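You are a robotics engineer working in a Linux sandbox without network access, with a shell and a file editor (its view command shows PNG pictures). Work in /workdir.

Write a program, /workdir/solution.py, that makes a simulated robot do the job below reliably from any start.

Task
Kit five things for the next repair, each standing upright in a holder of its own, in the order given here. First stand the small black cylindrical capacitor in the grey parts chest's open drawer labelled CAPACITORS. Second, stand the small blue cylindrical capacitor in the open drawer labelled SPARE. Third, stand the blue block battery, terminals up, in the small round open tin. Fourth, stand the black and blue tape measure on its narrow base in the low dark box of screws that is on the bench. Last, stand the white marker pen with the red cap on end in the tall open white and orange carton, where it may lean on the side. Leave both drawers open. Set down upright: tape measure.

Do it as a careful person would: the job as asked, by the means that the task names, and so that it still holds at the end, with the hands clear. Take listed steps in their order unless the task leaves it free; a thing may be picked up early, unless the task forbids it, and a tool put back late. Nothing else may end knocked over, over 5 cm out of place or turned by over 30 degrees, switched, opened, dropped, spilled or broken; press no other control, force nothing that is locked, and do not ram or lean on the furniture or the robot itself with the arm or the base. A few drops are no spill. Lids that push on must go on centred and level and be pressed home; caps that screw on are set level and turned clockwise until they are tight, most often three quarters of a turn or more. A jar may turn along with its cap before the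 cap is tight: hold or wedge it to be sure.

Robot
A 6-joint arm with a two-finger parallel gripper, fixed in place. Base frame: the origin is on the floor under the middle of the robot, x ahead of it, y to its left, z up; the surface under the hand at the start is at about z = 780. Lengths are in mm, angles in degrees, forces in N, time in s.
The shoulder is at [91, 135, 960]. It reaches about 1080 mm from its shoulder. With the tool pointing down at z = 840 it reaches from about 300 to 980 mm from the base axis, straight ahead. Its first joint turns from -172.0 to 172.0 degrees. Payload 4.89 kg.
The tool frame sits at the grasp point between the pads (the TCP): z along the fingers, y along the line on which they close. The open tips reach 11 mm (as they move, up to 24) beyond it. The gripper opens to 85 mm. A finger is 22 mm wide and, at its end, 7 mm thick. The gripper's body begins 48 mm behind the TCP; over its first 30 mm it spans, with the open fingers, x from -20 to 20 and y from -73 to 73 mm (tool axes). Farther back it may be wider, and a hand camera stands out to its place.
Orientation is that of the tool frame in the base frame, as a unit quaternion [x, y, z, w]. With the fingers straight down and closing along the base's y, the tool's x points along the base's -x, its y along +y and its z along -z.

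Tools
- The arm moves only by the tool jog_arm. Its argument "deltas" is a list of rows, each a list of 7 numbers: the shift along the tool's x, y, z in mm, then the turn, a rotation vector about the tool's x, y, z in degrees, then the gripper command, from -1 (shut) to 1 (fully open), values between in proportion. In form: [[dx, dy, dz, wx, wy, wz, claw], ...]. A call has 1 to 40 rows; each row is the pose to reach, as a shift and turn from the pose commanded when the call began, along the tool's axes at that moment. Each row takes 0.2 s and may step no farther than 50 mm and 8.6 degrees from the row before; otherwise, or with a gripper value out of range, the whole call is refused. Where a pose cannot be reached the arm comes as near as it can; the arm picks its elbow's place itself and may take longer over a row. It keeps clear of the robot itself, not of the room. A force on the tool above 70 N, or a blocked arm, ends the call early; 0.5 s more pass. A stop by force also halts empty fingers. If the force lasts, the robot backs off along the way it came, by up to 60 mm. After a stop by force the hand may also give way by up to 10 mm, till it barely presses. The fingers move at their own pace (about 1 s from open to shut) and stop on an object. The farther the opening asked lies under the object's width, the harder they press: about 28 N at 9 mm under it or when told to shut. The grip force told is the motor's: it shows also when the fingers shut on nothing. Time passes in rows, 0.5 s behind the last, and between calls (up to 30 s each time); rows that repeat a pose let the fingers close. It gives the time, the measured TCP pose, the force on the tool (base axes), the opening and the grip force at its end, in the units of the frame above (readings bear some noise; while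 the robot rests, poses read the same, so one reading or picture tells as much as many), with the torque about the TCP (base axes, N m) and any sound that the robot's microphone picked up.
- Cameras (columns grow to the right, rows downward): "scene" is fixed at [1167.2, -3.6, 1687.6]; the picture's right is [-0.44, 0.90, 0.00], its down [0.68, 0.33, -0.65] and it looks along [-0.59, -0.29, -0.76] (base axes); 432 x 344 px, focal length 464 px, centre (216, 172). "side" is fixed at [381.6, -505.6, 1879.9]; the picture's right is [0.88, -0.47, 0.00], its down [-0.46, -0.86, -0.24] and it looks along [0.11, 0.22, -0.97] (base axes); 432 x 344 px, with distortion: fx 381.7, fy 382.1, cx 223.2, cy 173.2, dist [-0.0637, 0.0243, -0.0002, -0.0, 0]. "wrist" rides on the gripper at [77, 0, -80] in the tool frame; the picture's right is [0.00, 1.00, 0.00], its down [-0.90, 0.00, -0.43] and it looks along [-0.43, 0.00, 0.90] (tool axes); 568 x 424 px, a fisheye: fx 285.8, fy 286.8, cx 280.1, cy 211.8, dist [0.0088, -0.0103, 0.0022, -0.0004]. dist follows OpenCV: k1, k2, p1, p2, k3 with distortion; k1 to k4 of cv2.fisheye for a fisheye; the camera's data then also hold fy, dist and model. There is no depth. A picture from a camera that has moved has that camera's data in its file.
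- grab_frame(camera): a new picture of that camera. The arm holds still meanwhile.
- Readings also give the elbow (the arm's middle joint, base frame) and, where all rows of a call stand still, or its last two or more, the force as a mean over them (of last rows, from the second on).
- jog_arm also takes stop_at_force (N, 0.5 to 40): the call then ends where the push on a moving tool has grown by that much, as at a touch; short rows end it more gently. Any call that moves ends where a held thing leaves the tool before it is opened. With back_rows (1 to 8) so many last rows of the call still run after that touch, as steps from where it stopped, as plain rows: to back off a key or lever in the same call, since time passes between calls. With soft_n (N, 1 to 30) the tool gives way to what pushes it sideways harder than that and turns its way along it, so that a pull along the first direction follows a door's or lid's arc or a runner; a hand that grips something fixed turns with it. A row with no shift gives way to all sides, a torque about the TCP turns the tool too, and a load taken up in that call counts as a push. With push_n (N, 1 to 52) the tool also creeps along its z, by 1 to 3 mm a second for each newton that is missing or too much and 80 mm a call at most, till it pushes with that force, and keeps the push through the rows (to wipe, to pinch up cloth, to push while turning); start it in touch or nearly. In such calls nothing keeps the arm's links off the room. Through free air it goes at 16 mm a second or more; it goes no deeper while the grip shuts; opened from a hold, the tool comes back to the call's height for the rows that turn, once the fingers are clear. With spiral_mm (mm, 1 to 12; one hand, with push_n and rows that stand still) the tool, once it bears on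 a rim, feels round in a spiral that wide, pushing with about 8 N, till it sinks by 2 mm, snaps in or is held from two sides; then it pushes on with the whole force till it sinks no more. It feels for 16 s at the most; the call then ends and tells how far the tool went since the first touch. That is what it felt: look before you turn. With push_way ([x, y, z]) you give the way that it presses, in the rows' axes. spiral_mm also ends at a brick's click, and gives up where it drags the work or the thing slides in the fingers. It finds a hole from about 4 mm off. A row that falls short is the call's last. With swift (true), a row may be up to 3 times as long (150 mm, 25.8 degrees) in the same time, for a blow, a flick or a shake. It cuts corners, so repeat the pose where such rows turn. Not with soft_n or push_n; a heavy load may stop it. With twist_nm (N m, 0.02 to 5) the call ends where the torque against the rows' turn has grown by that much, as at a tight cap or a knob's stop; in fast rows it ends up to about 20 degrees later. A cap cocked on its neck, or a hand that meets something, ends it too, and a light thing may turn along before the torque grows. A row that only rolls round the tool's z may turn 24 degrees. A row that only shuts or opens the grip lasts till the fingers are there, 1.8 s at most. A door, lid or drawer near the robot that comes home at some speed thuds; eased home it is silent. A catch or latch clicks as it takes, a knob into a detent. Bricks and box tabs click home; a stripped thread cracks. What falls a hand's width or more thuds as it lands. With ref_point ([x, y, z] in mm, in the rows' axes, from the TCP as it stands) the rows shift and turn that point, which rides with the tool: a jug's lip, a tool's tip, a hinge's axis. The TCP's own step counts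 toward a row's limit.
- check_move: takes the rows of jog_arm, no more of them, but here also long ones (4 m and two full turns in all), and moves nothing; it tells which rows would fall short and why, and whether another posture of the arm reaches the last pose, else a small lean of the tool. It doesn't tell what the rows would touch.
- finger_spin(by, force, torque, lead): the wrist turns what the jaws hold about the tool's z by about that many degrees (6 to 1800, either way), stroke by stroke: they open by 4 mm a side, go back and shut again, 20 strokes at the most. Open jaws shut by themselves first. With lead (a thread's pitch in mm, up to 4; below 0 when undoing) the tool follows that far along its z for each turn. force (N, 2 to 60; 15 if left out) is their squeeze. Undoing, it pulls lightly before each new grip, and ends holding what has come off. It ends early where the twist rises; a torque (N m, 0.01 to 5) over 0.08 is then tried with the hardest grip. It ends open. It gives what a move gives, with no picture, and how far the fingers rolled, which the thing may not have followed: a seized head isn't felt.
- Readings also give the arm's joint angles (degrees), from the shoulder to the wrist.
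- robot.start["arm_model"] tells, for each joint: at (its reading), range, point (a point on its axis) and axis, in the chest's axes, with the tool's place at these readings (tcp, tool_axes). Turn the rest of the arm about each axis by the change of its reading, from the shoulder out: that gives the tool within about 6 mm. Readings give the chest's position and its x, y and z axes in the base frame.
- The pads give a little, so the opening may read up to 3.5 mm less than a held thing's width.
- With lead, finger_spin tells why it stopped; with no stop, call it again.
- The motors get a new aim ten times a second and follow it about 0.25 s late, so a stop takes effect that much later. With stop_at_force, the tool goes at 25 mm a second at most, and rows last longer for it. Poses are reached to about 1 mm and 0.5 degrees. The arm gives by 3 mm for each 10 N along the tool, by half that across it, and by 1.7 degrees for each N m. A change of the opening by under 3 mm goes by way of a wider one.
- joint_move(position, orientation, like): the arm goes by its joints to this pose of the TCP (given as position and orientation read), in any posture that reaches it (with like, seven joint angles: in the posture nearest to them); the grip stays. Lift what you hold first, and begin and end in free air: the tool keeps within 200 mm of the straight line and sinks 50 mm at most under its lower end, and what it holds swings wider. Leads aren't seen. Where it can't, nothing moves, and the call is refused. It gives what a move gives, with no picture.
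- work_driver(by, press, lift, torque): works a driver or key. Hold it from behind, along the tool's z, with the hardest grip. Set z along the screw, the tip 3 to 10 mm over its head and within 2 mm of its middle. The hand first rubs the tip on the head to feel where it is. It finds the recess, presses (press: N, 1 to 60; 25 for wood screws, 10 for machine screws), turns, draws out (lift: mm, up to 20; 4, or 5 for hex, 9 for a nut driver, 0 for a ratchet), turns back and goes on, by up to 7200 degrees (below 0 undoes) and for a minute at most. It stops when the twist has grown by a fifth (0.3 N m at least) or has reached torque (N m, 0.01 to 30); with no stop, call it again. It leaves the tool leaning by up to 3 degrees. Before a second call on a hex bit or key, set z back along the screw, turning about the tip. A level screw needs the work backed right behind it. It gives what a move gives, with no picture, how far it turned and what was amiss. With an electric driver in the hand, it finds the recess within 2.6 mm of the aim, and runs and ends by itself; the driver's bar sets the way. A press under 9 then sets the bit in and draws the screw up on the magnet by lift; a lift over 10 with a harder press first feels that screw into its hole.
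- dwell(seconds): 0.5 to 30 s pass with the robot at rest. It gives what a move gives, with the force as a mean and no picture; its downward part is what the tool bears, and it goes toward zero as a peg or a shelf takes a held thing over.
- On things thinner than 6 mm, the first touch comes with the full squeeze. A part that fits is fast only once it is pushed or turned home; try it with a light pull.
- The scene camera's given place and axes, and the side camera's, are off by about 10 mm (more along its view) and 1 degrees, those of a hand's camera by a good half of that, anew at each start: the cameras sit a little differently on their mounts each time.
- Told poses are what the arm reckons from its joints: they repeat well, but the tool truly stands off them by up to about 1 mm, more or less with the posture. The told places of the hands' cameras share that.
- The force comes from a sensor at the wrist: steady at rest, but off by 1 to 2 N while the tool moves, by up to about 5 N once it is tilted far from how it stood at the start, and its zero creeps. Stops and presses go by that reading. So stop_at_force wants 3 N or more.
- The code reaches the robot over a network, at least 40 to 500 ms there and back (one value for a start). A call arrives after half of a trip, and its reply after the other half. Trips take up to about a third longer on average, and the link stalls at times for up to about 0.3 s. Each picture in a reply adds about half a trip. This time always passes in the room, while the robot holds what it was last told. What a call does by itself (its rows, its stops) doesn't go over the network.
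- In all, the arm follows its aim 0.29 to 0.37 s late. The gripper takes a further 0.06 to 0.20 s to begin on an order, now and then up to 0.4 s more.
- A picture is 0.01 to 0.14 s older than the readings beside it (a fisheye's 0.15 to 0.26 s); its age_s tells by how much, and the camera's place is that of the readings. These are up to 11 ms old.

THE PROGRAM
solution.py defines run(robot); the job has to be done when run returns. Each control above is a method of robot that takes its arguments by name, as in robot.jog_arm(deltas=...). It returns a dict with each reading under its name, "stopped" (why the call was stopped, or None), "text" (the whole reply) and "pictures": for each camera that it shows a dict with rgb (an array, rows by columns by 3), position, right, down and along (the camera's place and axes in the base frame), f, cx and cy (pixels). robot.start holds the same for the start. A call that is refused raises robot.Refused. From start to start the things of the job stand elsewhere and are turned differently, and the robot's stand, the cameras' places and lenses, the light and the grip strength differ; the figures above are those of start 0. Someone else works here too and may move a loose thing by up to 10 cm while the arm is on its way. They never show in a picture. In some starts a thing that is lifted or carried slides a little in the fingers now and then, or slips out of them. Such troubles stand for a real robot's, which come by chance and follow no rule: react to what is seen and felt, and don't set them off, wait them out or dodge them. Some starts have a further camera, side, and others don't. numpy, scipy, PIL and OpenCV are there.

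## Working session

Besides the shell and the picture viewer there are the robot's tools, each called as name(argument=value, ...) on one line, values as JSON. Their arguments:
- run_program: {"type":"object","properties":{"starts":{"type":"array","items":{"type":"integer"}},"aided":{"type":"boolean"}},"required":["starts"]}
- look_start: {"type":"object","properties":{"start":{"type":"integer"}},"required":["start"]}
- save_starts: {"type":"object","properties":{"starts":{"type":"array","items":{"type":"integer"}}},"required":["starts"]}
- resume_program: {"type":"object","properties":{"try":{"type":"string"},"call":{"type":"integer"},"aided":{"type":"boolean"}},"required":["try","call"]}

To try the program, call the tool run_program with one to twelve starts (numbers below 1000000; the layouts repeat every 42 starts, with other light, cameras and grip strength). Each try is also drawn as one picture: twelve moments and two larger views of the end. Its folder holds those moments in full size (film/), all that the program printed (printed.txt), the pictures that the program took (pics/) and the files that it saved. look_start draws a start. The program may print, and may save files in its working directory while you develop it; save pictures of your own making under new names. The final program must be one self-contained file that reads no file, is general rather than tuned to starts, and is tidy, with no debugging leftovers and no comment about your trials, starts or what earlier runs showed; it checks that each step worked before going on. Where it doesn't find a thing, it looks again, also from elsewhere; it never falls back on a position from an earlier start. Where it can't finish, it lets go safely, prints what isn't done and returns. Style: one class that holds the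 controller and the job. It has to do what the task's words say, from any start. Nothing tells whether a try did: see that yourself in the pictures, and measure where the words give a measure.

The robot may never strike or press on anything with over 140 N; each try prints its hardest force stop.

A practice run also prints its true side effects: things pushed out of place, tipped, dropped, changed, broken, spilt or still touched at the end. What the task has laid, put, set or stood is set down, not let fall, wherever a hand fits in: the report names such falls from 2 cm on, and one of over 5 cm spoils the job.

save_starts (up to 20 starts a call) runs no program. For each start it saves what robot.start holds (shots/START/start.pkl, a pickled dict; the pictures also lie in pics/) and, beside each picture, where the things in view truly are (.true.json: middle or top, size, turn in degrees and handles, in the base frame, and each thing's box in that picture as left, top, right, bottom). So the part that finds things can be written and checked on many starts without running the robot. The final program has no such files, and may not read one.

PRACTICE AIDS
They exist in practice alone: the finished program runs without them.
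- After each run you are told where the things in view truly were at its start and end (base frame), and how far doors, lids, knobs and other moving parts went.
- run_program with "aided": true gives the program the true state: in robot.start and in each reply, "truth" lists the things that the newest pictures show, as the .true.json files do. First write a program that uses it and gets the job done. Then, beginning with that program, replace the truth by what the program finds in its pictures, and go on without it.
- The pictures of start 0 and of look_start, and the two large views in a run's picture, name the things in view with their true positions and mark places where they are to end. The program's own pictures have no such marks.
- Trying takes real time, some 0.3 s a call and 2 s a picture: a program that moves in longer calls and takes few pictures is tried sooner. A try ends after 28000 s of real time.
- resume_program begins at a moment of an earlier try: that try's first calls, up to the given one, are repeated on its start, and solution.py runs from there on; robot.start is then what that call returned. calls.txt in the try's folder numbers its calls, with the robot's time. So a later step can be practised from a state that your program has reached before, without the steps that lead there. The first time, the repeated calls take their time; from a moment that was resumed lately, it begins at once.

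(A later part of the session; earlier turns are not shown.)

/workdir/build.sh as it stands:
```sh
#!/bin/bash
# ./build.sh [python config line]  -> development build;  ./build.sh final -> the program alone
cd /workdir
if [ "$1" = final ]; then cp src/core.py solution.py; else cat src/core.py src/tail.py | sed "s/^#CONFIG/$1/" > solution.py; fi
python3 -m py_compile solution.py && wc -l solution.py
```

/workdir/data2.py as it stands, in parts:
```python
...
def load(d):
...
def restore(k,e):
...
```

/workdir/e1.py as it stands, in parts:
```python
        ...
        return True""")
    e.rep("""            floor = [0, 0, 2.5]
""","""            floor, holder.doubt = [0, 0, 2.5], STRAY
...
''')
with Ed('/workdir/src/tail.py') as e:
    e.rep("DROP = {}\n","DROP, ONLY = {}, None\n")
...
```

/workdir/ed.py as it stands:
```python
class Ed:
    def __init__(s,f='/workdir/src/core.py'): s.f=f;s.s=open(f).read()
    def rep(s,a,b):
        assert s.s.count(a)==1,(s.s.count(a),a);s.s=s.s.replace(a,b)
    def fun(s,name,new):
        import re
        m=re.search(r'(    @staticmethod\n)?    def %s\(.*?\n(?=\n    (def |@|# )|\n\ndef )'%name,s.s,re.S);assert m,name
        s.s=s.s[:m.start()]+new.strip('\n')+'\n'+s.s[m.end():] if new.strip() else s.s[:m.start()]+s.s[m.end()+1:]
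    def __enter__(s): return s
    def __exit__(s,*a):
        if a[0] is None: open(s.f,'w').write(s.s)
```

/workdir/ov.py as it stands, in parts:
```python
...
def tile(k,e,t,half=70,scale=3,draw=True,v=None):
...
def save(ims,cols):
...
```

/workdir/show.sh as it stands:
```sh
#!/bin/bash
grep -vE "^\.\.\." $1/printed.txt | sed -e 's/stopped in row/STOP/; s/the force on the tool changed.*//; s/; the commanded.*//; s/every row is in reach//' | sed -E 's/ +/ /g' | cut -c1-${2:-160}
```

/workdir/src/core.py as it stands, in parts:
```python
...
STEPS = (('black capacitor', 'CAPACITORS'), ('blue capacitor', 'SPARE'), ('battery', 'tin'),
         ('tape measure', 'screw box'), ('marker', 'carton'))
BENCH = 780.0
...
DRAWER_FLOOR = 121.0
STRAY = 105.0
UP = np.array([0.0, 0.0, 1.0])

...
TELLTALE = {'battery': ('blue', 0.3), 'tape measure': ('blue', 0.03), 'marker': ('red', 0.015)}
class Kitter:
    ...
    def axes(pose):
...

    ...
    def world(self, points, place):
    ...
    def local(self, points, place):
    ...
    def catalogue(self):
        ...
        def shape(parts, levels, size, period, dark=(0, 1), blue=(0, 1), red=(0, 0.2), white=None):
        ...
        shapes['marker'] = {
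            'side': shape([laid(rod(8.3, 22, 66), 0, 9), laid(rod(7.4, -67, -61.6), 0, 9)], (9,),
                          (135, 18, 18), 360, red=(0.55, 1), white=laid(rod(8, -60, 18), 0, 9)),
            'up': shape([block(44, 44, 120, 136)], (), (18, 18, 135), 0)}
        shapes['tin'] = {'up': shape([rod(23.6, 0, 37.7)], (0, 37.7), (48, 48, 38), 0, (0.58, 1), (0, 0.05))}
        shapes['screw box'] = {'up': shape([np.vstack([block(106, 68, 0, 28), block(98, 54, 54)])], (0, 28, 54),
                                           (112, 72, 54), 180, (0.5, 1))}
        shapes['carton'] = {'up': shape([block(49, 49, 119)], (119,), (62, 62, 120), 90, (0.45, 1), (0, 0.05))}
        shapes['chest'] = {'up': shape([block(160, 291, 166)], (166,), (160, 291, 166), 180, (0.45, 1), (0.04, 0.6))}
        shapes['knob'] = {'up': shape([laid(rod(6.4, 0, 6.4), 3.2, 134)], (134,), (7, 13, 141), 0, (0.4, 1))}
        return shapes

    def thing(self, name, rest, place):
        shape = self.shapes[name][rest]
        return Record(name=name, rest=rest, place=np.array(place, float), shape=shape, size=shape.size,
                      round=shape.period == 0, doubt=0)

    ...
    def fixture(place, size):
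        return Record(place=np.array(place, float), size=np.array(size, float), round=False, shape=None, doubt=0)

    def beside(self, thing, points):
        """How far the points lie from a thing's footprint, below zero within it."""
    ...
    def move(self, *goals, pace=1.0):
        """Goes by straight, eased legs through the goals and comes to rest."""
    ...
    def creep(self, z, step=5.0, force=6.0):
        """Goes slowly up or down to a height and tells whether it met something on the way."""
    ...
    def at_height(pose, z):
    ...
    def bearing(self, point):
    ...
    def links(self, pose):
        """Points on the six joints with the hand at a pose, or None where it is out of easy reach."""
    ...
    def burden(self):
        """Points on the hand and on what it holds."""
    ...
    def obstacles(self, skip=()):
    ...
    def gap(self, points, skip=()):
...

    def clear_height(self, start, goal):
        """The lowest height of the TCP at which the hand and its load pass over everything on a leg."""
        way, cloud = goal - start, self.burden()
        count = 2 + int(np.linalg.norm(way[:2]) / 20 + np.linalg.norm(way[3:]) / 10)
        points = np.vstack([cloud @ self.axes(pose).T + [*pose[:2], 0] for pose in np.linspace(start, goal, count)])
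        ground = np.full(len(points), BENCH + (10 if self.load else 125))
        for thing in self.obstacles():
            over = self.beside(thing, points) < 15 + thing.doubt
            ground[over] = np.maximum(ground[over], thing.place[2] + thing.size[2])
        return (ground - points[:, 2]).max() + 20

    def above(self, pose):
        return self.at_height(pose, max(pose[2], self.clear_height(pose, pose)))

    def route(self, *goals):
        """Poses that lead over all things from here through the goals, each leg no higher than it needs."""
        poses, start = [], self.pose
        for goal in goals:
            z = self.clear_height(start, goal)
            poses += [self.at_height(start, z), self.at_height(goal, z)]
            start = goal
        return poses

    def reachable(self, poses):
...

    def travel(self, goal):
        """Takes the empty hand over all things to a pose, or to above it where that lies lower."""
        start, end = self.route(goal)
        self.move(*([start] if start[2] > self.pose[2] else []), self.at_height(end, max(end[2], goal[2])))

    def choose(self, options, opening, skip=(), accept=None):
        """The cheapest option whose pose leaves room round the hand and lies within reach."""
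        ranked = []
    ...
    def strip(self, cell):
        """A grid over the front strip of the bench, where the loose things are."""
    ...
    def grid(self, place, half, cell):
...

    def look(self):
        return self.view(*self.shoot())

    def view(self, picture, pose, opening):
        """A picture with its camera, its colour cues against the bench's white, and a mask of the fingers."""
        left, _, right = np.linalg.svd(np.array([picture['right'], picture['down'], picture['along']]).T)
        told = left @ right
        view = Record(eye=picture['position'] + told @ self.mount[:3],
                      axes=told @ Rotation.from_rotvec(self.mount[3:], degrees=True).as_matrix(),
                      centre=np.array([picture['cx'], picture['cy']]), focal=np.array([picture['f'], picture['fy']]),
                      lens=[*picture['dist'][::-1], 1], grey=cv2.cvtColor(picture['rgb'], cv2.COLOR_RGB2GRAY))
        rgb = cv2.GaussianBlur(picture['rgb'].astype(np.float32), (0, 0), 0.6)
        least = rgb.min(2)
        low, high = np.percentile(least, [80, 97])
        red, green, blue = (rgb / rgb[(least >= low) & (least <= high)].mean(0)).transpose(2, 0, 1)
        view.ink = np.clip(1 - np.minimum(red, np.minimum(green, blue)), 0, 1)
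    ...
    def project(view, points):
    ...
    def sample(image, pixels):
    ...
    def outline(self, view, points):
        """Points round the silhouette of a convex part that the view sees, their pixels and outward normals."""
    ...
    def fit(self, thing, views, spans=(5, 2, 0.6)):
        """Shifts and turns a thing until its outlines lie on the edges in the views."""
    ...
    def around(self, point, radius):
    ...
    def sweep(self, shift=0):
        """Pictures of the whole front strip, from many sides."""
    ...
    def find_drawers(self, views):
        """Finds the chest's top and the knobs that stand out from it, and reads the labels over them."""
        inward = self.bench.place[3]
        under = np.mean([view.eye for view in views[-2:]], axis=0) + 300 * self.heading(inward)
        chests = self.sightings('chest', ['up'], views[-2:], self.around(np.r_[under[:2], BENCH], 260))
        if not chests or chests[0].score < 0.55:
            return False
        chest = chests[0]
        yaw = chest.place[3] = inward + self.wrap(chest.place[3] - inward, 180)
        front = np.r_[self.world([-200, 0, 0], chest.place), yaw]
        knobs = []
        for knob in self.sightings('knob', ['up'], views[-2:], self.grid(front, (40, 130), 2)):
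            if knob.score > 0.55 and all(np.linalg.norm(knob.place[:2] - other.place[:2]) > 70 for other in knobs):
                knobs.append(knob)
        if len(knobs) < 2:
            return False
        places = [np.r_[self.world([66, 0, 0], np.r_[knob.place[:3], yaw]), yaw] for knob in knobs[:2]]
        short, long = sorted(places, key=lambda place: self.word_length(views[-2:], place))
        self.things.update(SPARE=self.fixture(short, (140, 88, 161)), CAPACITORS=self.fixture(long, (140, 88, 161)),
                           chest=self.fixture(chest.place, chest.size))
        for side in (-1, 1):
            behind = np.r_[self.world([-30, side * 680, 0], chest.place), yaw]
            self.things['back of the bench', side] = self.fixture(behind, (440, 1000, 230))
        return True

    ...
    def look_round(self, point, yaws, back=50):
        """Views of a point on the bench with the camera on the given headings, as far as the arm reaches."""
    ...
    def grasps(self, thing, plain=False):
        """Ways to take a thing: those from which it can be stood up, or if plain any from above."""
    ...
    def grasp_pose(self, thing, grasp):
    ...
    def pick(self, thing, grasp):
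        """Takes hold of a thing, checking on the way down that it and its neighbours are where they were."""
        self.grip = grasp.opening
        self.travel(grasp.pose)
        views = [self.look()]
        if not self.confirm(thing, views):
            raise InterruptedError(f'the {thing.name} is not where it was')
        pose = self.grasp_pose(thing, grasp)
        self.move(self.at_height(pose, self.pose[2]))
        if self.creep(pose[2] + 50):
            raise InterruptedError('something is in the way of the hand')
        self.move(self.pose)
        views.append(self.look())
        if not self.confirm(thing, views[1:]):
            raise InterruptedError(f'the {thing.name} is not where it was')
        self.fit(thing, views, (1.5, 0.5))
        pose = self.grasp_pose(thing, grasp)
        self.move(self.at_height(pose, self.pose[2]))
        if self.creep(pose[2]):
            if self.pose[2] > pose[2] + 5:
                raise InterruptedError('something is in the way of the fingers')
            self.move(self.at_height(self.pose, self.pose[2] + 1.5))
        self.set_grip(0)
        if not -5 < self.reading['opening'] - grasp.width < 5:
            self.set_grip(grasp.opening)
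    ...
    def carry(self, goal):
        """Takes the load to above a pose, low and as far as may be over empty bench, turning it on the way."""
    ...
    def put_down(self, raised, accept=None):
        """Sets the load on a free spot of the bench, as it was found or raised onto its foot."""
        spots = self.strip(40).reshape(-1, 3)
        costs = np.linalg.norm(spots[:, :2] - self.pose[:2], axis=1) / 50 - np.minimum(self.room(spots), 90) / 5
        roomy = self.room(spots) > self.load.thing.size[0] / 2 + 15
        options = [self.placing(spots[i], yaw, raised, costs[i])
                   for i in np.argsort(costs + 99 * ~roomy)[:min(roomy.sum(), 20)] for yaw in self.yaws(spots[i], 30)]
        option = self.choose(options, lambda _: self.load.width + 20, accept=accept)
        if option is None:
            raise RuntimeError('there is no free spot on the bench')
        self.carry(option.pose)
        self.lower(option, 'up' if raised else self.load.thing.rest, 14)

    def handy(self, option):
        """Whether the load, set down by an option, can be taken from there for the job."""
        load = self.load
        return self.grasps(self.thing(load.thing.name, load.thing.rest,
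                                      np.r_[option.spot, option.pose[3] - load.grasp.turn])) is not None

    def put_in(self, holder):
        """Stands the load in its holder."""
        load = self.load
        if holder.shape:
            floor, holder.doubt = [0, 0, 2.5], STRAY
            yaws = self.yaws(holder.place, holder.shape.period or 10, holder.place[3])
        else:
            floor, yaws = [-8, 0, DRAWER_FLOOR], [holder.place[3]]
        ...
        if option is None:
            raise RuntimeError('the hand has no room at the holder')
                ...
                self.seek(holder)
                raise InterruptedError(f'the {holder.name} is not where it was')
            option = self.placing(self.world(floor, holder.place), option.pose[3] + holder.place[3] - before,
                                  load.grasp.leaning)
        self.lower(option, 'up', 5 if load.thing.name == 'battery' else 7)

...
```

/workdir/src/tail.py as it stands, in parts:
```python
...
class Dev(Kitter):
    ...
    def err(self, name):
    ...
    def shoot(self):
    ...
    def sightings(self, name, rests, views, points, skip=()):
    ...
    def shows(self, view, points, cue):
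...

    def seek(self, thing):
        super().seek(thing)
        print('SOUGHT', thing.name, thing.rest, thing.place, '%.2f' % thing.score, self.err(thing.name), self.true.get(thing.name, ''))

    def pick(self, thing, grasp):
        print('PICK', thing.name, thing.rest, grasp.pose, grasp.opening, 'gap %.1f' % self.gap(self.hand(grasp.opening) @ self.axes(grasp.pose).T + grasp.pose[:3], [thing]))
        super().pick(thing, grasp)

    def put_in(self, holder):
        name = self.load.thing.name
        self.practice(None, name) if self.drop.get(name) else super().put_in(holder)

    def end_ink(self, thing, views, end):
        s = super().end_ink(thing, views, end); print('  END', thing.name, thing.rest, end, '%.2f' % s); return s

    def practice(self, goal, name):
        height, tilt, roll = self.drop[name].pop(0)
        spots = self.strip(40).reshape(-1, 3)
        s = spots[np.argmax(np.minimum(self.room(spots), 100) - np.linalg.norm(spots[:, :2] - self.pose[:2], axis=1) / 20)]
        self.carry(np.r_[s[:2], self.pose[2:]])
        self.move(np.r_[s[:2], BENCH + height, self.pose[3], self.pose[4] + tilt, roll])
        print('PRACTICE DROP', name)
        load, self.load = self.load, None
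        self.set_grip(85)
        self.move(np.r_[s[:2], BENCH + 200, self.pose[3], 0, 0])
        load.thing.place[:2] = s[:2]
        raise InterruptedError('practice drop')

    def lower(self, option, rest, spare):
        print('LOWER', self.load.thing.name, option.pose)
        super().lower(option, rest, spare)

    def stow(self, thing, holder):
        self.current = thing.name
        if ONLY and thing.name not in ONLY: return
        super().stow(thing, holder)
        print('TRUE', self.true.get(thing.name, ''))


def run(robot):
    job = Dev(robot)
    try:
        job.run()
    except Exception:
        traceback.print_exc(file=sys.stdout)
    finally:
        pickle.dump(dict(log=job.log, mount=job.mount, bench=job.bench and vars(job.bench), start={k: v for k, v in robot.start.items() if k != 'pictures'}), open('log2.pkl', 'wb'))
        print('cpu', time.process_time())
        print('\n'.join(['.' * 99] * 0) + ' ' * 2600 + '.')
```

```bash
cd /workdir; cat > moved.py <<'EOF'
# when did things truly move?
from data2 import *
for d in sys.argv[1:]:
    D=pickle.load(open(d+'/log2.pkl','rb'));last={}
    for i,e in enumerate(D['log']):
        for n,x in e['true'].items():
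            c=np.array(x.get('centre',x.get('top')))
            if n in last and n!=e['current'] and np.linalg.norm(c-last[n][0])>4: print(d[-9:],'pic',i,'t%.0f'%e['t'],n,last[n][0],'->',c,last[n][1],x.get('yaw'),'during',e['current'],e['tag'])
            last[n]=(c,x.get('yaw'))
EOF
python3 moved.py runs/009_start2 runs/009_start3 runs/008_start0 runs/008_start1; ./show.sh runs/009_start2 130 | grep -n "" | sed -n 30,100p
```

```text
09_start2 pic 18 t114 carton [ 682. -146.  839.] -> [700. -82. 839.] -116.0 -113.0 during blue capacitor face_top/look_round
09_start2 pic 22 t179 carton [700. -82. 839.] -> [ 696. -103.  839.] -113.0 -129.0 during blue capacitor seek/look_round
09_start2 pic 30 t278 carton [ 696. -103.  839.] -> [ 713. -103.  839.] -129.0 -148.0 during battery seek/look_round
09_start2 pic 35 t328 carton [ 713. -103.  839.] -> [ 708. -121.  839.] -148.0 -149.0 during battery seek/look_round
09_start3 pic 18 t115 carton [615. -76. 839.] -> [566. -33. 839.] 170.0 166.0 during blue capacitor face_top/look_round
08_start0 pic 25 t224 carton [ 665. -179.  839.] -> [ 717. -121.  839.] 69.0 65.0 during marker pick/pick
08_start0 pic 30 t264 carton [ 717. -121.  839.] -> [ 744. -130.  841.] 65.0 44.0 during marker seek/look_round
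08_start0 pic 31 t275 carton [ 744. -130.  841.] -> [ 741. -128.  839.] 44.0 43.0 during marker stow/put_in
30: SEE screw box 9 up [ 507. -259. 51.] 0.95 | up [ 501. -267. 51.] 0.66 | up [ 492. -279. 52.] 0.56
31: SEE marker 9 side [743. 156. 255.] 0.92 | side [ 456. -542. 112.] 0.70 | side [719. 68. 74.] 0.42
32: SEE carton 9 up [ 681. -146. -25.] 0.97 | up [ 687. -146. 27.] 0.51 | up [ 687. -135. -28.] 0.43
33:BENCH [ 666.2 -125.2 780. -44.5] 979.0834105974601 MOUNT [ 0.3 2.9 9.7 -0.3 0.4 0. ]
34:THING SPARE [ 629.4 -670.7 780. -45.1] 0.00 ERR [0.4 1.3] -0.1 tilt None
35:THING CAPACITORS [ 763.5 -535.9 780. -45.1] 0.00 ERR [-0.5 1.1] -0.1 tilt None
36:THING chest [ 786.3 -693.6 780. -45.1] 0.00 
37:THING ('back of the bench', -1) [ 283.8 -1152.7 780. -45.1] 0.00 
38:THING ('back of the bench', 1) [1246.4 -192. 780. -45.1] 0.00 
39:THING tin [ 465.6 -411.4 780. -44.5] 1.00 ERR [0.6 0.6] 0.0 tilt 0
40:THING battery [631.1 -52.1 780. 14.3] 0.99 ERR [-0.9 -0.1] 1.3 tilt 0
41:THING blue capacitor [ 347.7 -275.5 780. -44.5] 0.98 ERR [-0.3 0.5] 0.0 tilt 0
42:THING carton [ 680.9 -145.8 780. -25. ] 0.97 ERR [-1.1 0.2] 1.0 tilt 0
43:THING black capacitor [ 586.4 -172.1 780. -44.5] 0.97 ERR [-0.6 -0.1] 0.0 tilt 0
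44:THING screw box [ 507.3 -259.3 780. 51.1] 0.95 ERR [-0.7 -0.3] 0.1 tilt 0
45:THING marker [743.4 156. 780. 254.6] 0.92 ERR [0.4 4. ] 0.6 tilt 0
46:THING tape measure [ 405. -178.1 780. 23.3] 0.84 ERR [ 0. -0.1] 0.3 tilt 0
47:Done: black capacitor in CAPACITORS.
48:PICK blue capacitor up [ 347.7 -275.5 809.5 -44.5 0. 0. ] 36.0 gap 18.9
49: t46.7 travel move [ 347.7 -275.3 949.8 -44.5 -0. -0.1] off [0.1 0.1 0.7] F [0.9, 0.4, 0.1] w 35.6 
50: PIC 11 pick/pick
51: SEE blue capacitor 1 up [ 348. -275. -44.] 1.00 | up [ 229. -301. -44.] 0.48 | up [ 411. -197. -44.] 0.40
52: CONFIRM blue capacitor True 1.00 by [0. 0.4 0. ] ERR [-0.3 0.9] 0.0 tilt 0
53: t48.5 pick move [ 347.7 -275.1 950.1 -44.5 -0. -0.1] off [ 0.1 -0.1 0.4] F [1.3, 0.3, 0.1] w 35.6 
54: t53.1 pick creep [ 347.4 -275.1 859.7 -44.5 -0. -0.1] off [-0.4 0.1 0.2] F [0.5, 0.4, 0.4] w 35.6 
55: t54.6 pick move [ 347.2 -275. 859.8 -44.5 -0. -0.1] off [-0.2 0. 0.2] F [0.2, 0.5, 0.6] w 35.6 
56: PIC 12 pick/pick
57: SEE blue capacitor 1 up [ 348. -274. -44.] 0.97 | up [ 249. -281. -44.] 0.39 | up [ 259. -269. -44.] 0.34
58: CONFIRM blue capacitor True 0.98 by [0. 0.6 0. ] ERR [-0.3 1.5] 0.0 tilt 0
59: t56.3 pick move [ 347.4 -274.3 860. -44.5 -0. -0.1] off [-0.3 0.1 0.2] F [0.6, 0.0, 0.2] w 35.6 
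60: t59.4 pick creep [ 347.4 -274.5 809.5 -44.5 -0. -0.1] off [ 0. -0.1 0. ] F [0.8, 0.6, 0.2] w 35.6 
61: t61.5 pick set_grip [ 347.4 -274.5 809.5 -44.5 -0. -0.1] off [ 0. -0.1 0. ] F [0.6, 0.2, 0.0] w 15.6 
62: t63.5 pick move [ 347.2 -274.4 834.4 -44.5 -0. -0.1] off [-0.1 0.2 -0.1] F [0.5, 0.1, -0.4] w 15.6 
63: t73.6 carry move [782.1 -28.3 838.8 -44.5 -0. -0. ] off [-0.2 0.1 -0.6] F [0.6, 0.0, 0.3] w 15.6 
64: t76.6 practice move [782.4 -28.5 829.8 -44.3 44.9 0.1] off [ 0.1 -0. -0.2] F [0.2, 2.5, -1.6] w 15.6 
65:PRACTICE DROP blue capacitor
66: t79.1 practice set_grip [782.5 -28.5 829.7 -44.2 44.8 0.1] off [ 0. -0. -0.1] F [0.4, 2.7, -1.8] w 85.1 
67: t81.9 practice move [782.2 -28.5 980. -44.3 0.1 0. ] off [-0.1 -0. 0. ] F [0.8, 0.1, -0.4] w 85.1 
68:Trying again: practice drop.
69: t83.9 stow creep [ 782.2 -28.5 1010.2 -44.3 0.2 -0. ] off [-0.1 -0. 0.2] F [0.4, 0.6, -0.3] w 85.1 
70: t87.6 travel move [ 801.5 18.2 953.2 -112.3 5.6 0.2] off [ 0.2 0.3 -0.2] F [0.3, 0.1, -0.1] w 85.1 
71: PIC 13 seek/look_round
72: t92.1 travel move [734.7 -13.7 953.2 -17.2 5.6 -0. ] off [ 0.1 -0. -0.2] F [0.9, 0.0, 0.2] w 85.1 
73: PIC 14 seek/look_round
74: t96.7 travel move [771.9 -77.2 953.2 77.7 5.5 -0.1] off [ 0.1 0. -0.1] F [0.4, 0.4, 0.6] w 85.1 
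75: PIC 15 seek/look_round
76: SEE blue capacitor 3 side [767. -10. -49.] 1.00 | up [636. -63. -44.] 0.55 | side [635. -62. 16.] 0.53
77: t104.7 travel move [ 865.7 74.4 938.7 -139.5 14.3 -0.1] off [-0.3 0. 0.1] F [0.1, 0.5, 0.7] w 85.1 
78: PIC 16 face_top/look_round
79: t109.2 travel move [682.6 88. 938.8 -49.4 14.5 -0.1] off [-0. -0.3 0.2] F [0.7, 1.1, -0.6] w 85.1 
80: PIC 17 face_top/look_round
81: t113.8 travel move [669.2 -95.2 938.6 40.7 14.5 -0. ] off [ 0.4 -0.2 -0.1] F [0.7, 0.7, 0.1] w 85.1 
82: PIC 18 face_top/look_round
83: t118.9 travel move [ 851.8 -108.6 990.1 130.8 14.4 0. ] off [-0.3 0.3 0.1] F [0.2, -0.2, 0.6] w 85.1 
84: PIC 19 face_top/look_round
85: SEE blue capacitor 4 side [767. -9. -51.] 0.80 | up [771. -15. -45.] 0.58 | up [763. -5. -45.] 0.54
86: END blue capacitor side 1 0.79
87: END blue capacitor side -1 0.56
88:SOUGHT blue capacitor side [767. -9.5 780. 129.3] 0.80 ERR [ 2. -2.5] 89.3 tilt 90 {'name': 'capacitor', 'centre': [765.0, -7.0, 7
89:PICK blue capacitor side [756.4 3.5 805.7 129.3 -52. 0. ] 36.0 gap 15.1
90: t122.9 travel move [756.3 3.4 990.1 129.4 -51.9 -0.2] off [-0.1 -0. -0. ] F [0.1, 2.9, -2.0] w 36.1 
91: PIC 20 pick/pick
92: SEE blue capacitor 1 side [767. -11. -49.] 1.00 | side [762. -5. -50.] 0.68 | side [771. -15. -49.] 0.62
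93: CONFIRM blue capacitor True 1.00 by [ 0.4 -1.4 0. ] ERR [ 2.4 -3.9] 89.3 tilt 90
94: t124.8 pick move [756.8 2.3 990. 129.2 -52. 0.1] off [ 0. 0.2 -0.1] F [0.2, 3.4, -2.4] w 36.1 
95: t131.0 pick creep [756.9 2.4 855.7 129.2 -52. 0.1] off [ 0.2 0.1 -0. ] F [-0.1, 3.5, -2.5] w 36.1 
96: t132.4 pick move [757. 2.5 855.8 129.1 -52.1 0.1] off [0.1 0. 0.1] F [-0.5, 3.3, -2.3] w 36.1 
97: PIC 21 pick/pick
98: SEE blue capacitor 1 side [767. -11. -49.] 0.98 | side [771. -15. -49.] 0.59 | side [760. -11. 40.] 0.44
99: CONFIRM blue capacitor True 0.98 by [-0.2 0.2 1.5] ERR [ 2.1 -3.6] -89.2 tilt 90
100: t134.3 pick move [756.5 2.3 855.8 130.7 -52.1 0.1] off [ 0.4 0.2 -0. ] F [-0.3, 3.1, -2.7] w 36.1 
```

```bash
cd /workdir; cat data.py | head -30; ls runs/005_start2; python3 - <<'EOF'
import pickle,glob,numpy as np
np.set_printoptions(suppress=True,precision=0)
for d in sorted(glob.glob('runs/00[45]_*')):
    f=glob.glob(d+'/*.pkl')
    f=[x for x in f if 'cal' not in x]
    if not f: continue
    L=pickle.load(open(f[0],'rb'))
    if d.endswith('004_start0'): print(type(L),(L[0].keys() if isinstance(L,list) else L.keys()))
EOF
```

```text
import pickle,glob,cv2,numpy as np
def load(d):
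    L=pickle.load(open(d+'/log.pkl','rb'))
    for e in L:
        e['pic']['rgb']=cv2.imdecode(e['pic']['rgb'],1)
    return L
calls.txt
film
film.png
log.pkl
pics
printed.txt
solution.py
<class 'list'> dict_keys(['tag', 'pic', 'pose', 'opening', 'true', 'drawers', 't'])
```

```bash
cd /workdir; python3 - <<'EOF'
import pickle,glob,numpy as np
np.set_printoptions(suppress=True,precision=0)
for d in sorted(glob.glob('runs/00[45]_*')):
    L=pickle.load(open(d+'/log.pkl','rb'));last={}
    out=[]
    for i,e in enumerate(L):
        for n,x in e['true'].items():
            c=x.get('centre',x.get('top'))
            if c is None: continue
            c=np.array(c)
            if n in last and np.linalg.norm(c-last[n])>12 and abs(c[2]-last[n][2])<1.5 and np.linalg.norm(c-last[n])<110:
                out.append('  pic %d t%.0f(prev %.0f) %s %s->%s %s hand %s prev %s'%(i,e['t'],L[i-1]['t'],n,last[n],c,e['tag'],np.array(e['pose'][:3]),np.array(L[i-1]['pose'][:3])))
            last[n]=c
    print(d,'end t%.0f'%L[-1]['t']);print('\n'.join(out))
EOF
grep -n "PIC 2[01]\b" -B1 runs/008_start1/printed.txt | cut -c1-100;  grep -n "PIC 2[345]\b" -B1 runs/008_start0/printed.txt | cut -c1-100; grep -n "PIC 1[5678]\b" -B1 runs/009_start3/printed.txt | cut -c1-100
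```

```text
runs/004_start0 end t154

runs/004_start1 end t223

runs/004_start5 end t78

runs/005_start10 end t224
  pic 7 t24(prev 21) black capacitor [ 389. -260.  798.]->[ 423. -206.  798.] chest hand [ 552. -559. 1040.] prev [ 364. -449. 1040.]
  pic 9 t32(prev 26) black capacitor [ 423. -206.  798.]->[ 389. -260.  798.] hover black capacitor hand [ 422. -205.  945.] prev [ 672. -481. 1050.]
runs/005_start2 end t215

runs/005_start3 end t174

runs/005_start4 end t176

runs/005_start6 end t201

runs/005_start7 end t246
  pic 44 t198(prev 190) marker [774. 219. 789.]->[774. 169. 788.] hover marker hand [783. 284. 960.] prev [ 486. -227. 1000.]
runs/005_start8 end t241
  pic 45 t198(prev 191) carton [ 646. -136.  839.]->[ 662. -119.  839.] hover marker hand [800. -14. 960.] prev [ 523. -257. 1000.]
runs/005_start9 end t242
  pic 46 t200(prev 198) marker [ 557. -139.  789.]->[ 557. -121.  789.] near marker hand [ 547. -203.  857.] prev [ 547. -203.  960.]
  pic 50 t218(prev 213) marker [ 557. -117.  789.]->[ 540. -113.  789.] lifted marker hand [ 549. -178.  988.] prev [ 549. -184.  860.]
83-    t102.2 travel move [ 493.  -325.3  948.   -23.3   -0.     0.1] off [-0.1  0.1 -0.2] F [0.0, 0
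84:  PIC 20 pick/pick
--
89-    t109.7 pick move [ 492.9 -325.3  858.1  -23.2   -0.1    0.2] off [ 0.  -0.   0.3] F [0.9, 0.3
90:  PIC 21 pick/pick
149-    t201.2 carry move [ 592.4 -311.3  943.7  -38.2   -0.1    0.1] off [-0.3  0.   0.1] F [-0.1, 
150:  PIC 23 stow/put_in
--
160-    t217.8 travel move [ 590.9 -312.5  947.8  -38.8    0.1   -0.2] off [ 0.1  0.  -0.1] F [-0.1,
161:  PIC 24 stow/stands
--
166-    t223.9 travel move [654.2  88.2 950.5 107.8 -45.1  -0.1] off [-0.8  0.2  0.1] F [0.9, -1.9, 
167:  PIC 25 pick/pick
74-    t97.9 travel move [719.  -25.6 952.9  82.    5.6   0. ] off [ 0.   0.2 -0.4] F [0.3, -0.3, 0.
75:  PIC 15 seek/look_round
--
77-    t106.3 travel move [ 822.7  140.4  938.5 -137.9   14.6    0.2] off [-0.1  0.1 -0. ] F [-0.1, 
78:  PIC 16 face_top/look_round
79-    t110.9 travel move [638.9 149.6 938.7 -47.9  14.4  -0.1] off [-0.2 -0.1 -0. ] F [0.9, -0.7, -
80:  PIC 17 face_top/look_round
81-    t115.4 travel move [629.9 -34.2 938.7  42.   14.4  -0. ] off [ 0.  -0.2  0.1] F [1.2, -0.6, 0
82:  PIC 18 face_top/look_round
```

```bash
cd /workdir; cat > t8.py <<'EOF'
from ov import *
ims=[]
for d in sys.argv[1:]:
    k,L=load(d)
    for i,e in enumerate(L):
        if 'face_top' in e['tag'] and e['current']!='tape measure':
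            restore(k,e);t=k.things[e['current']]
            im=tile(k,e,t,33,2.25,False);cv2.putText(im,d[-2:]+' '+str(i),(3,14),0,.5,(0,0,255));ims.append(im)
save(ims,8)
EOF
python3 t8.py runs/009_start2 runs/009_start3
```

```text
(no output)
```

View /workdir/v/a.png

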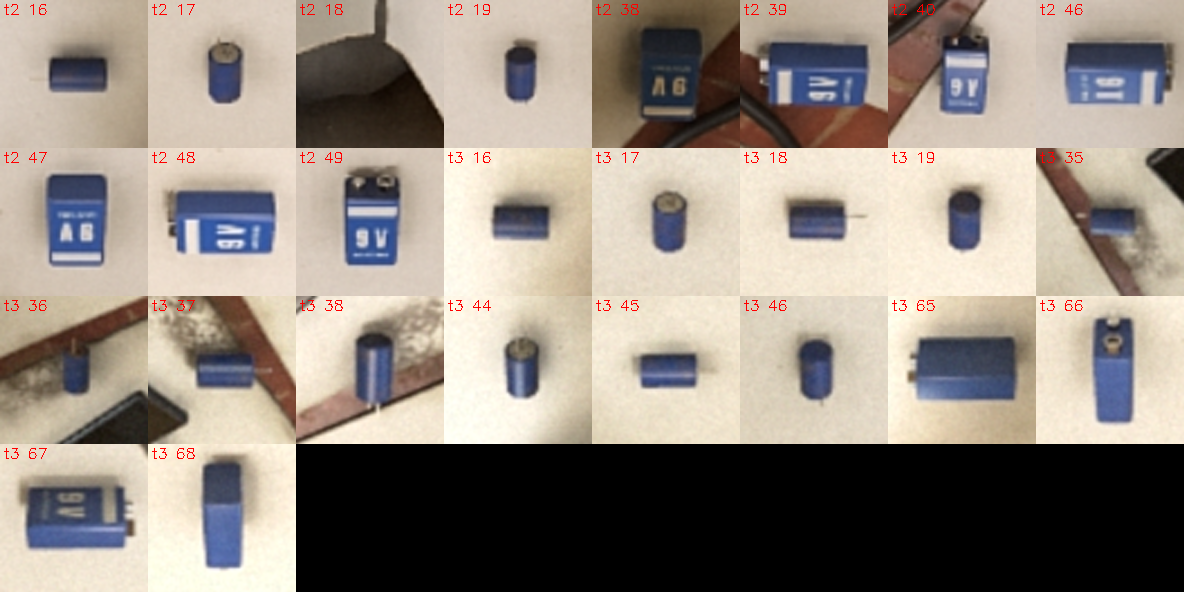

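```bash
cd /workdir; cat > t9.py <<'EOF'
from ov import *
import itertools
for d in sys.argv[1:]:
    k,L=load(d)
    for key,g in itertools.groupby(enumerate(L),lambda p:'face_top' in p[1]['tag']):
        g=list(g)
        if not key or g[0][1]['current']=='tape measure': continue
        e=g[-1][1];restore(k,e);t=k.things[e['current']];V=[view(k,x) for _,x in g]
        k.fit(t,V,(2,.6))
        x=e['true'][t.name];off=k.local(np.array(x['centre']),t.place)[0]
        out=[]
        for end in (1,-1):
            length,width,height=t.size
            across, up = np.meshgrid(*[np.linspace(-0.3, 0.3, 9)] * 2)
            face = k.world(np.dstack([0 * up + end * length / 2, across * width, (up + 0.5) * height]), t.place)
            body = k.world(np.dstack([up*length, across * width, 0*up+ height-1]), t.place)
            f=[]
            for v in V:
                c=end*k.local(v.eye,t.place)[0]-length/2
                if c>0.15*(v.eye[2]-780):
                    px=k.project(v,face);pb=k.project(v,body)
                    f.append([c/(v.eye[2]-780),k.sample(v.blue,px).mean(),k.sample(v.ink,px).mean(),np.log(k.sample(np.float32(v.grey),px).mean()/np.median(k.sample(np.float32(v.grey),pb))),k.sample(np.float32(v.grey),px).std()/k.sample(np.float32(v.grey),px).mean()])
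            out.append(np.mean(f,0) if f else None)
        if off<0: out=out[::-1]
        print(d[-2:],g[0][0],t.name[:7],t.rest,'off %.1f'%abs(off),'TOP',out[0],'FOOT',out[1])
EOF
python3 t9.py runs/008_start1 runs/009_start2 runs/009_start3
```

```text
t1 16 black c side off 5.0 TOP [0.42 0.   0.64 0.55 0.18] FOOT [ 0.41  0.    0.78 -0.39  0.07]
t1 25 black c side off 5.0 TOP [0.38 0.   0.77 0.15 0.13] FOOT None
t1 33 black c side off 5.6 TOP [0.42 0.   0.63 0.55 0.21] FOOT [ 0.41  0.    0.79 -0.55  0.14]
t1 42 black c side off 4.4 TOP [0.42 0.   0.63 0.43 0.24] FOOT [0.41 0.   0.77 0.04 0.06]
t1 51 black c side off 4.2 TOP [0.42 0.   0.67 0.24 0.2 ] FOOT [ 0.42  0.    0.77 -0.01  0.06]
t1 60 black c side off 5.2 TOP [0.41 0.   0.68 0.41 0.22] FOOT [ 0.41  0.01  0.73 -0.03  0.21]
t1 68 black c side off 4.9 TOP [0.42 0.   0.69 0.04 0.24] FOOT [0.42 0.   0.75 0.03 0.07]
t2 16 blue ca side off 4.0 TOP [0.96 0.07 0.57 0.31 0.17] FOOT [ 0.77  0.2   0.8  -0.54  0.1 ]
t2 38 battery side off 1.1 TOP [ 0.61  0.2   0.77 -1.04  0.56] FOOT [ 0.92  0.33  0.88 -0.6   0.07]
t2 46 battery side off 1.7 TOP [ 0.8   0.19  0.71 -0.59  0.52] FOOT [ 0.92  0.7   0.73 -0.54  0.04]
t3 16 blue ca side off 5.0 TOP [0.97 0.06 0.55 0.32 0.14] FOOT [ 0.94  0.22  0.78 -0.4   0.13]
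t3 35 blue ca side off 5.7 TOP [ 0.65  0.11  0.78 -0.01  0.16] FOOT [ 0.44  0.28  0.8  -0.63  0.23]
t3 44 blue ca side off 4.9 TOP [0.97 0.08 0.64 0.04 0.17] FOOT [ 0.97  0.56  0.79 -0.38  0.12]
t3 65 battery edge off 2.6 TOP [ 0.92  0.28  0.67 -0.22  0.29] FOOT [ 0.92  0.42  0.75 -0.45  0.07]
```

```bash
cd /workdir; cat > e2.py <<'EOF'
from ed import Ed
with Ed() as e:
    e.rep("round=shape.period == 0, doubt=0)","round=shape.period == 0, missed=False, found=-math.inf)")
    e.rep("round=False, shape=None, doubt=0)","round=False, shape=None, missed=False)")
    e.rep("STRAY = 105.0\n","DRAWER_RIM = 161.0\n# How far someone else may move a loose thing.\nSTRAY = 100.0\n")
    e.rep("""        shapes['chest'] =""","""        for name, height in (('tin', 51), ('screw box', 70), ('carton', 138)):
            empty = shapes[name]['up']
            shapes[name]['filled'] = shape(empty.parts, empty.levels, (*empty.size[:2], height), empty.period,
                                           (0.35, 1), red=(0, 0.4))
        shapes['chest'] =""")
    e.fun('clear_height','''
    def clear_height(self, start, goal):
        """The lowest height of the TCP at which hand and load pass over everything on a leg, even if it has strayed."""
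        way, cloud = goal - start, self.burden()
        count = 2 + int(np.linalg.norm(way[:2]) / 20 + np.linalg.norm(way[3:]) / 10)
        points = np.vstack([cloud @ self.axes(pose).T + [*pose[:2], 0] for pose in np.linspace(start, goal, count)])
        least = np.full(len(points), BENCH + (30 if self.load else 145))
        for thing in self.obstacles():
            distance, top = self.beside(thing, points), thing.place[2] + thing.size[2]
            least = np.maximum(least, (top + 20) * (distance < 15))
            if thing.shape:
                least = np.maximum(least, (top + 10) * (distance < STRAY + 5))
        return (least - points[:, 2]).max()
''')
    e.fun('route','''
    def route(self, *goals):
        """Poses that lead over all things from here through the goals, each stretch no higher than it needs."""
        stops = [self.pose]
        for goal in goals:
            stops += list(np.linspace(stops[-1], goal, 2 + int(np.linalg.norm((goal - stops[-1])[:2]) / 160))[1:])
        heights = [self.clear_height(start, end) for start, end in zip(stops, stops[1:])]
        return list(map(self.at_height, stops, np.maximum(heights[:1] + heights, heights + heights[-1:])))
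''')
    e.fun('travel','''
    def travel(self, goal):
        """Takes the hand over all things to a pose, or to above it where that lies lower."""
        z = self.clear_height(self.pose, goal)
        rise = [self.at_height(self.pose, z)] if z > self.pose[2] else []
        self.move(*rise, self.at_height(goal, max(z, goal[2])))
''')
    e.fun('look','''
    def look(self):
        """A new view. Loose things that it should show plainly, but does not, are marked as missed."""
        view = self.view(*self.shoot())
        for thing in self.obstacles():
            if thing.shape and self.reading['time_s'] > thing.found + 90 and self.in_sight(thing, view):
                thing.missed = self.score(thing, [view]) < 0.5
        return view

    def in_sight(self, thing, view):
        line = self.outline(view, self.world(thing.shape.parts[0], thing.place))
        if line is None or len(line.points) < 40 or np.linalg.norm(thing.place[:2] - view.eye[:2]) > 330:
            return False
        return self.gap(np.linspace(line.points[::4], view.eye, 30)[2:].reshape(-1, 3), [thing]) > 0
''')
    e.fun('confirm','''
    def rests(self, thing):
        """The ways in which a thing may be resting by now."""
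        return [rest for rest, shape in self.shapes[thing.name].items()
                if shape.levels and (thing.name in dict(STEPS) or rest == thing.rest)]

    def confirm(self, thing, views):
        """Refines a thing's place in new views, and tells whether it is still there."""
        same = self.thing(thing.name, thing.rest, thing.place)
        self.fit(same, views, (4, 1.5, 0.5))
        score = self.score(same, views)
        rivals = self.sightings(thing.name, self.rests(thing), views, self.around(thing.place, STRAY + 10), [thing])
        if score < 0.45 or (rivals and rivals[0].score > score + 0.12):
            return False
        thing.place, thing.missed = same.place, False
        return True
''')
    e.rep("""        self.things.update(SPARE=self.fixture(short, (140, 88, 161)), CAPACITORS=self.fixture(long, (140, 88, 161)),
                           chest=self.fixture(chest.place, chest.size))
""","""        self.things['chest'] = self.fixture(chest.place, chest.size)
        for name, place in (('SPARE', short), ('CAPACITORS', long)):
            self.things[name] = self.fixture(place, (140, 88, DRAWER_FLOOR))
            for x, y, length, width in ((-58, 0, 24, 88), (0, -43, 100, 3), (0, 43, 100, 3)):
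                wall = np.r_[self.world([x, y, 0], place), yaw]
                self.things[name, 'wall', y] = self.fixture(wall, (length, width, DRAWER_RIM))
""")
    e.fun('seek','''
    def seek(self, thing):
        """Finds a thing anew, first round its last place and then all over, and gives the views; None if in vain."""
        near = np.r_[thing.place[:2], BENCH]
        if not self.load:
            self.grip = 85.0
        yaws = self.bearing(near) + np.array([-110, -15, 80])
        views = self.look_round(near, yaws if self.pose[3] < yaws[1] else yaws[::-1])
        grounds = [self.around(near, 170)]
        for drawer in (self.things['SPARE'], self.things['CAPACITORS']):
            if 'capacitor' in thing.name and self.beside(drawer, near) < 60:
                grounds.append(self.grid(drawer.place + [0, 0, DRAWER_FLOOR, 0], (52, 44), 2))
        best = self.best_sighting(thing, views, grounds)
        if best.score < 0.7:
            wider = views + [self.view(*shot) for shot in self.sweep()]
            best = max(best, self.best_sighting(thing, wider, [self.around(near, 260), self.strip(2)]),
                       key=lambda sighting: sighting.score)
        thing.missed, thing.found = False, self.reading['time_s']
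        if best.score < 0.55:
            return None
        vars(thing).update(vars(best), found=thing.found)
        if thing.rest in ('side', 'edge') and thing.name != 'marker':
            self.face_top(thing)
        return views

    def best_sighting(self, thing, views, grounds):
        found = [sighting for ground in grounds
                 for sighting in self.sightings(thing.name, self.rests(thing), views, ground, [thing])]
        return max(found, key=lambda sighting: sighting.score, default=Record(score=0.0))

    def mind_neighbours(self):
        """Before the hand goes down: finds anew any thing near it that was missed, and then has the move replanned."""
        strays = [thing for thing in self.obstacles() if thing.missed and self.beside(thing, self.pose[:3]) < 300]
        for thing in strays:
            self.seek(thing)
        if strays:
            raise InterruptedError(f'the {strays[0].name} seemed to have moved')
''')
    e.fun('face_top','''
    def face_top(self, thing):
        """Looks at a fallen thing from all sides and turns its heading away from its foot, the plainer end."""
        views = self.look_round(thing.place, self.yaws(thing.place, 90, thing.place[3]), 130)
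        views = [view for view in views if self.score(thing, [view]) > 0.35]
        best = self.best_sighting(thing, views, [self.around(thing.place, 40)])
        if best.score > 0.55:
            vars(thing).update(vars(best), found=thing.found)
        if thing.rest != 'up' and thing.shape.period == 180:
            thing.place[3] += 180 * (self.plainness(thing, views, 1) > self.plainness(thing, views, -1))
''')
    e.fun('end_ink','''
    def plainness(self, thing, views, end):
        """How evenly dark or blue one end face of a lying thing is, from the views that face it."""
        length, width, height = thing.size
        across, up = np.meshgrid(*[np.linspace(-0.3, 0.3, 9)] * 2)
        face = self.world(np.dstack([0 * up + end * length / 2, across * width, (up + 0.5) * height]), thing.place)
        marks = []
        for view in views:
            if end * self.local(view.eye, thing.place)[0] > length / 2 + 0.25 * (view.eye[2] - thing.place[2]):
                pixels = self.project(view, face)
                grey = self.sample(view.grey, pixels)
                marks.append(self.sample(view.ink + view.blue, pixels).mean() - grey.std() / (grey.mean() + 1))
        return np.mean(marks) if marks else 0.6 + thing.shape.tones[1, 0]
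''')
    e.rep("""        if not self.confirm(thing, views):
            raise InterruptedError(f'the {thing.name} is not where it was')
        pose = self.grasp_pose(thing, grasp)
""","""        if not self.confirm(thing, views):
            raise InterruptedError(f'the {thing.name} is not where it was')
        self.mind_neighbours()
        pose = self.grasp_pose(thing, grasp)
""")
    e.rep("""        self.fit(thing, views, (1.5, 0.5))
""","""        self.mind_neighbours()
        self.fit(thing, views, (1.5, 0.5))
""")
    e.rep("""        self.carry(option.pose)
        self.lower(option, 'up' if raised else self.load.thing.rest, 14)
""","""        self.carry(option.pose)
        self.look()
        self.mind_neighbours()
        try:
            self.lower(option, 'up' if raised else self.load.thing.rest, 14)
        except InterruptedError:
            cell = (self.local(option.spot, self.bench.place)[:2] - self.bench.corner) / 4
            cv2.circle(self.bench.room, tuple(map(int, cell)), 16, 0, -1)
            raise
""")
    e.rep("floor, holder.doubt = [0, 0, 2.5], STRAY","floor = [0, 0, 2.5]")
    e.rep("""                raise InterruptedError(f'the {holder.name} is not where it was')
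""","""                raise InterruptedError(f'the {holder.name} is not where it was')
            self.mind_neighbours()
""")
    e.fun('stands','''
    def stands_in_drawer(self, thing):
        """Looks from two sides, if need be, whether a thing stands where it was set down."""
        turned = next((pose for yaw in (25, -25) if self.links(pose := self.pose + [0, 0, 0, yaw, 0, 0]) is not None),
                      self.pose)
        for pose in (self.pose, turned):
            self.travel(pose)
            best = self.best_sighting(thing, [self.look()], [self.around(thing.place, 30)])
            if best.score > 0.45 and best.rest == 'up':
                return True
            self.grip = 85.0
        return False

    def stands_in_holder(self, thing, holder):
        """Finds a loose holder anew and looks whether the thing's colour shows in it."""
        filled = self.thing(holder.name, 'filled', holder.place)
        self.things[holder.name] = filled
        del self.things[thing.name]
        views = self.seek(filled) or []
        cue, least = TELLTALE[thing.name]
        inside = self.world(self.shapes[thing.name]['up'].parts[0], filled.place)
        if any(self.shows(view, inside, cue) > least for view in views):
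            return True
        holder.place = filled.place
        self.things.update({thing.name: thing, holder.name: holder})
        return False
''')
    e.fun('stow','''
    def stow(self, thing, holder):
        """One step of the job: gets a thing to stand in its holder, from wherever it is."""
        known = True
        for _ in range(16):
            try:
                if not self.load:
                    if not known and self.seek(thing) is None:
                        if holder.shape and self.stands_in_holder(thing, holder):
                            return
                        raise RuntimeError(f'the {thing.name} is nowhere to be seen')
                    known = False
                    grasp = self.grasps(thing)
                    handy = grasp is not None
                    grasp = grasp or self.grasps(thing, plain=True)
                    if grasp is None:
                        raise RuntimeError(f'the hand has no room at the {thing.name}')
                    self.pick(thing, grasp)
                if not handy:
                    self.put_down(False, self.handy)
                    known = True
                elif grasp.leaning and thing.name != 'marker':
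                    self.put_down(True)
                else:
                    self.put_in(holder)
                    if self.stands_in_holder(thing, holder) if holder.shape else self.stands_in_drawer(thing):
                        return
            except InterruptedError as trouble:
                print(f'Trying again: {trouble}.')
                self.creep(self.pose[2] + 30, force=20)
        raise RuntimeError(f'the {thing.name} would not go in')
''')
with Ed('/workdir/src/tail.py') as e:
    e.fun('end_ink','''
    def plainness(self, thing, views, end):
        s = super().plainness(thing, views, end); print('  END', thing.name, thing.rest, end, '%.2f' % s); return s

    def look(self):
        v = super().look()
        seen = [(t.name, self.score(t, [v])) for t in self.obstacles() if t.shape and self.in_sight(t, v)]
        print('  WATCH', ' '.join('%s %.2f%s' % (n[:7].replace(' ', '_'), s, '!' * int(s < 0.5)) for n, s in seen))
        return v
''')
    e.fun('seek','''
    def seek(self, thing):
        r = super().seek(thing)
        x = self.true.get(thing.name, {})
        print('SOUGHT', thing.name, thing.rest, thing.place, '%.2f' % getattr(thing, 'score', 0), 'NOT FOUND' if r is None else self.err(thing.name), x.get('centre'))
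        return r
''')
    e.rep("""        print('\\n'.join(['.' * 99] * 0) + ' ' * 2600 + '.')
""","""        print('\\n' * 2600 + '.')
""")
EOF
python3 e2.py; ./build.sh
```

```text
1187 solution.py
```

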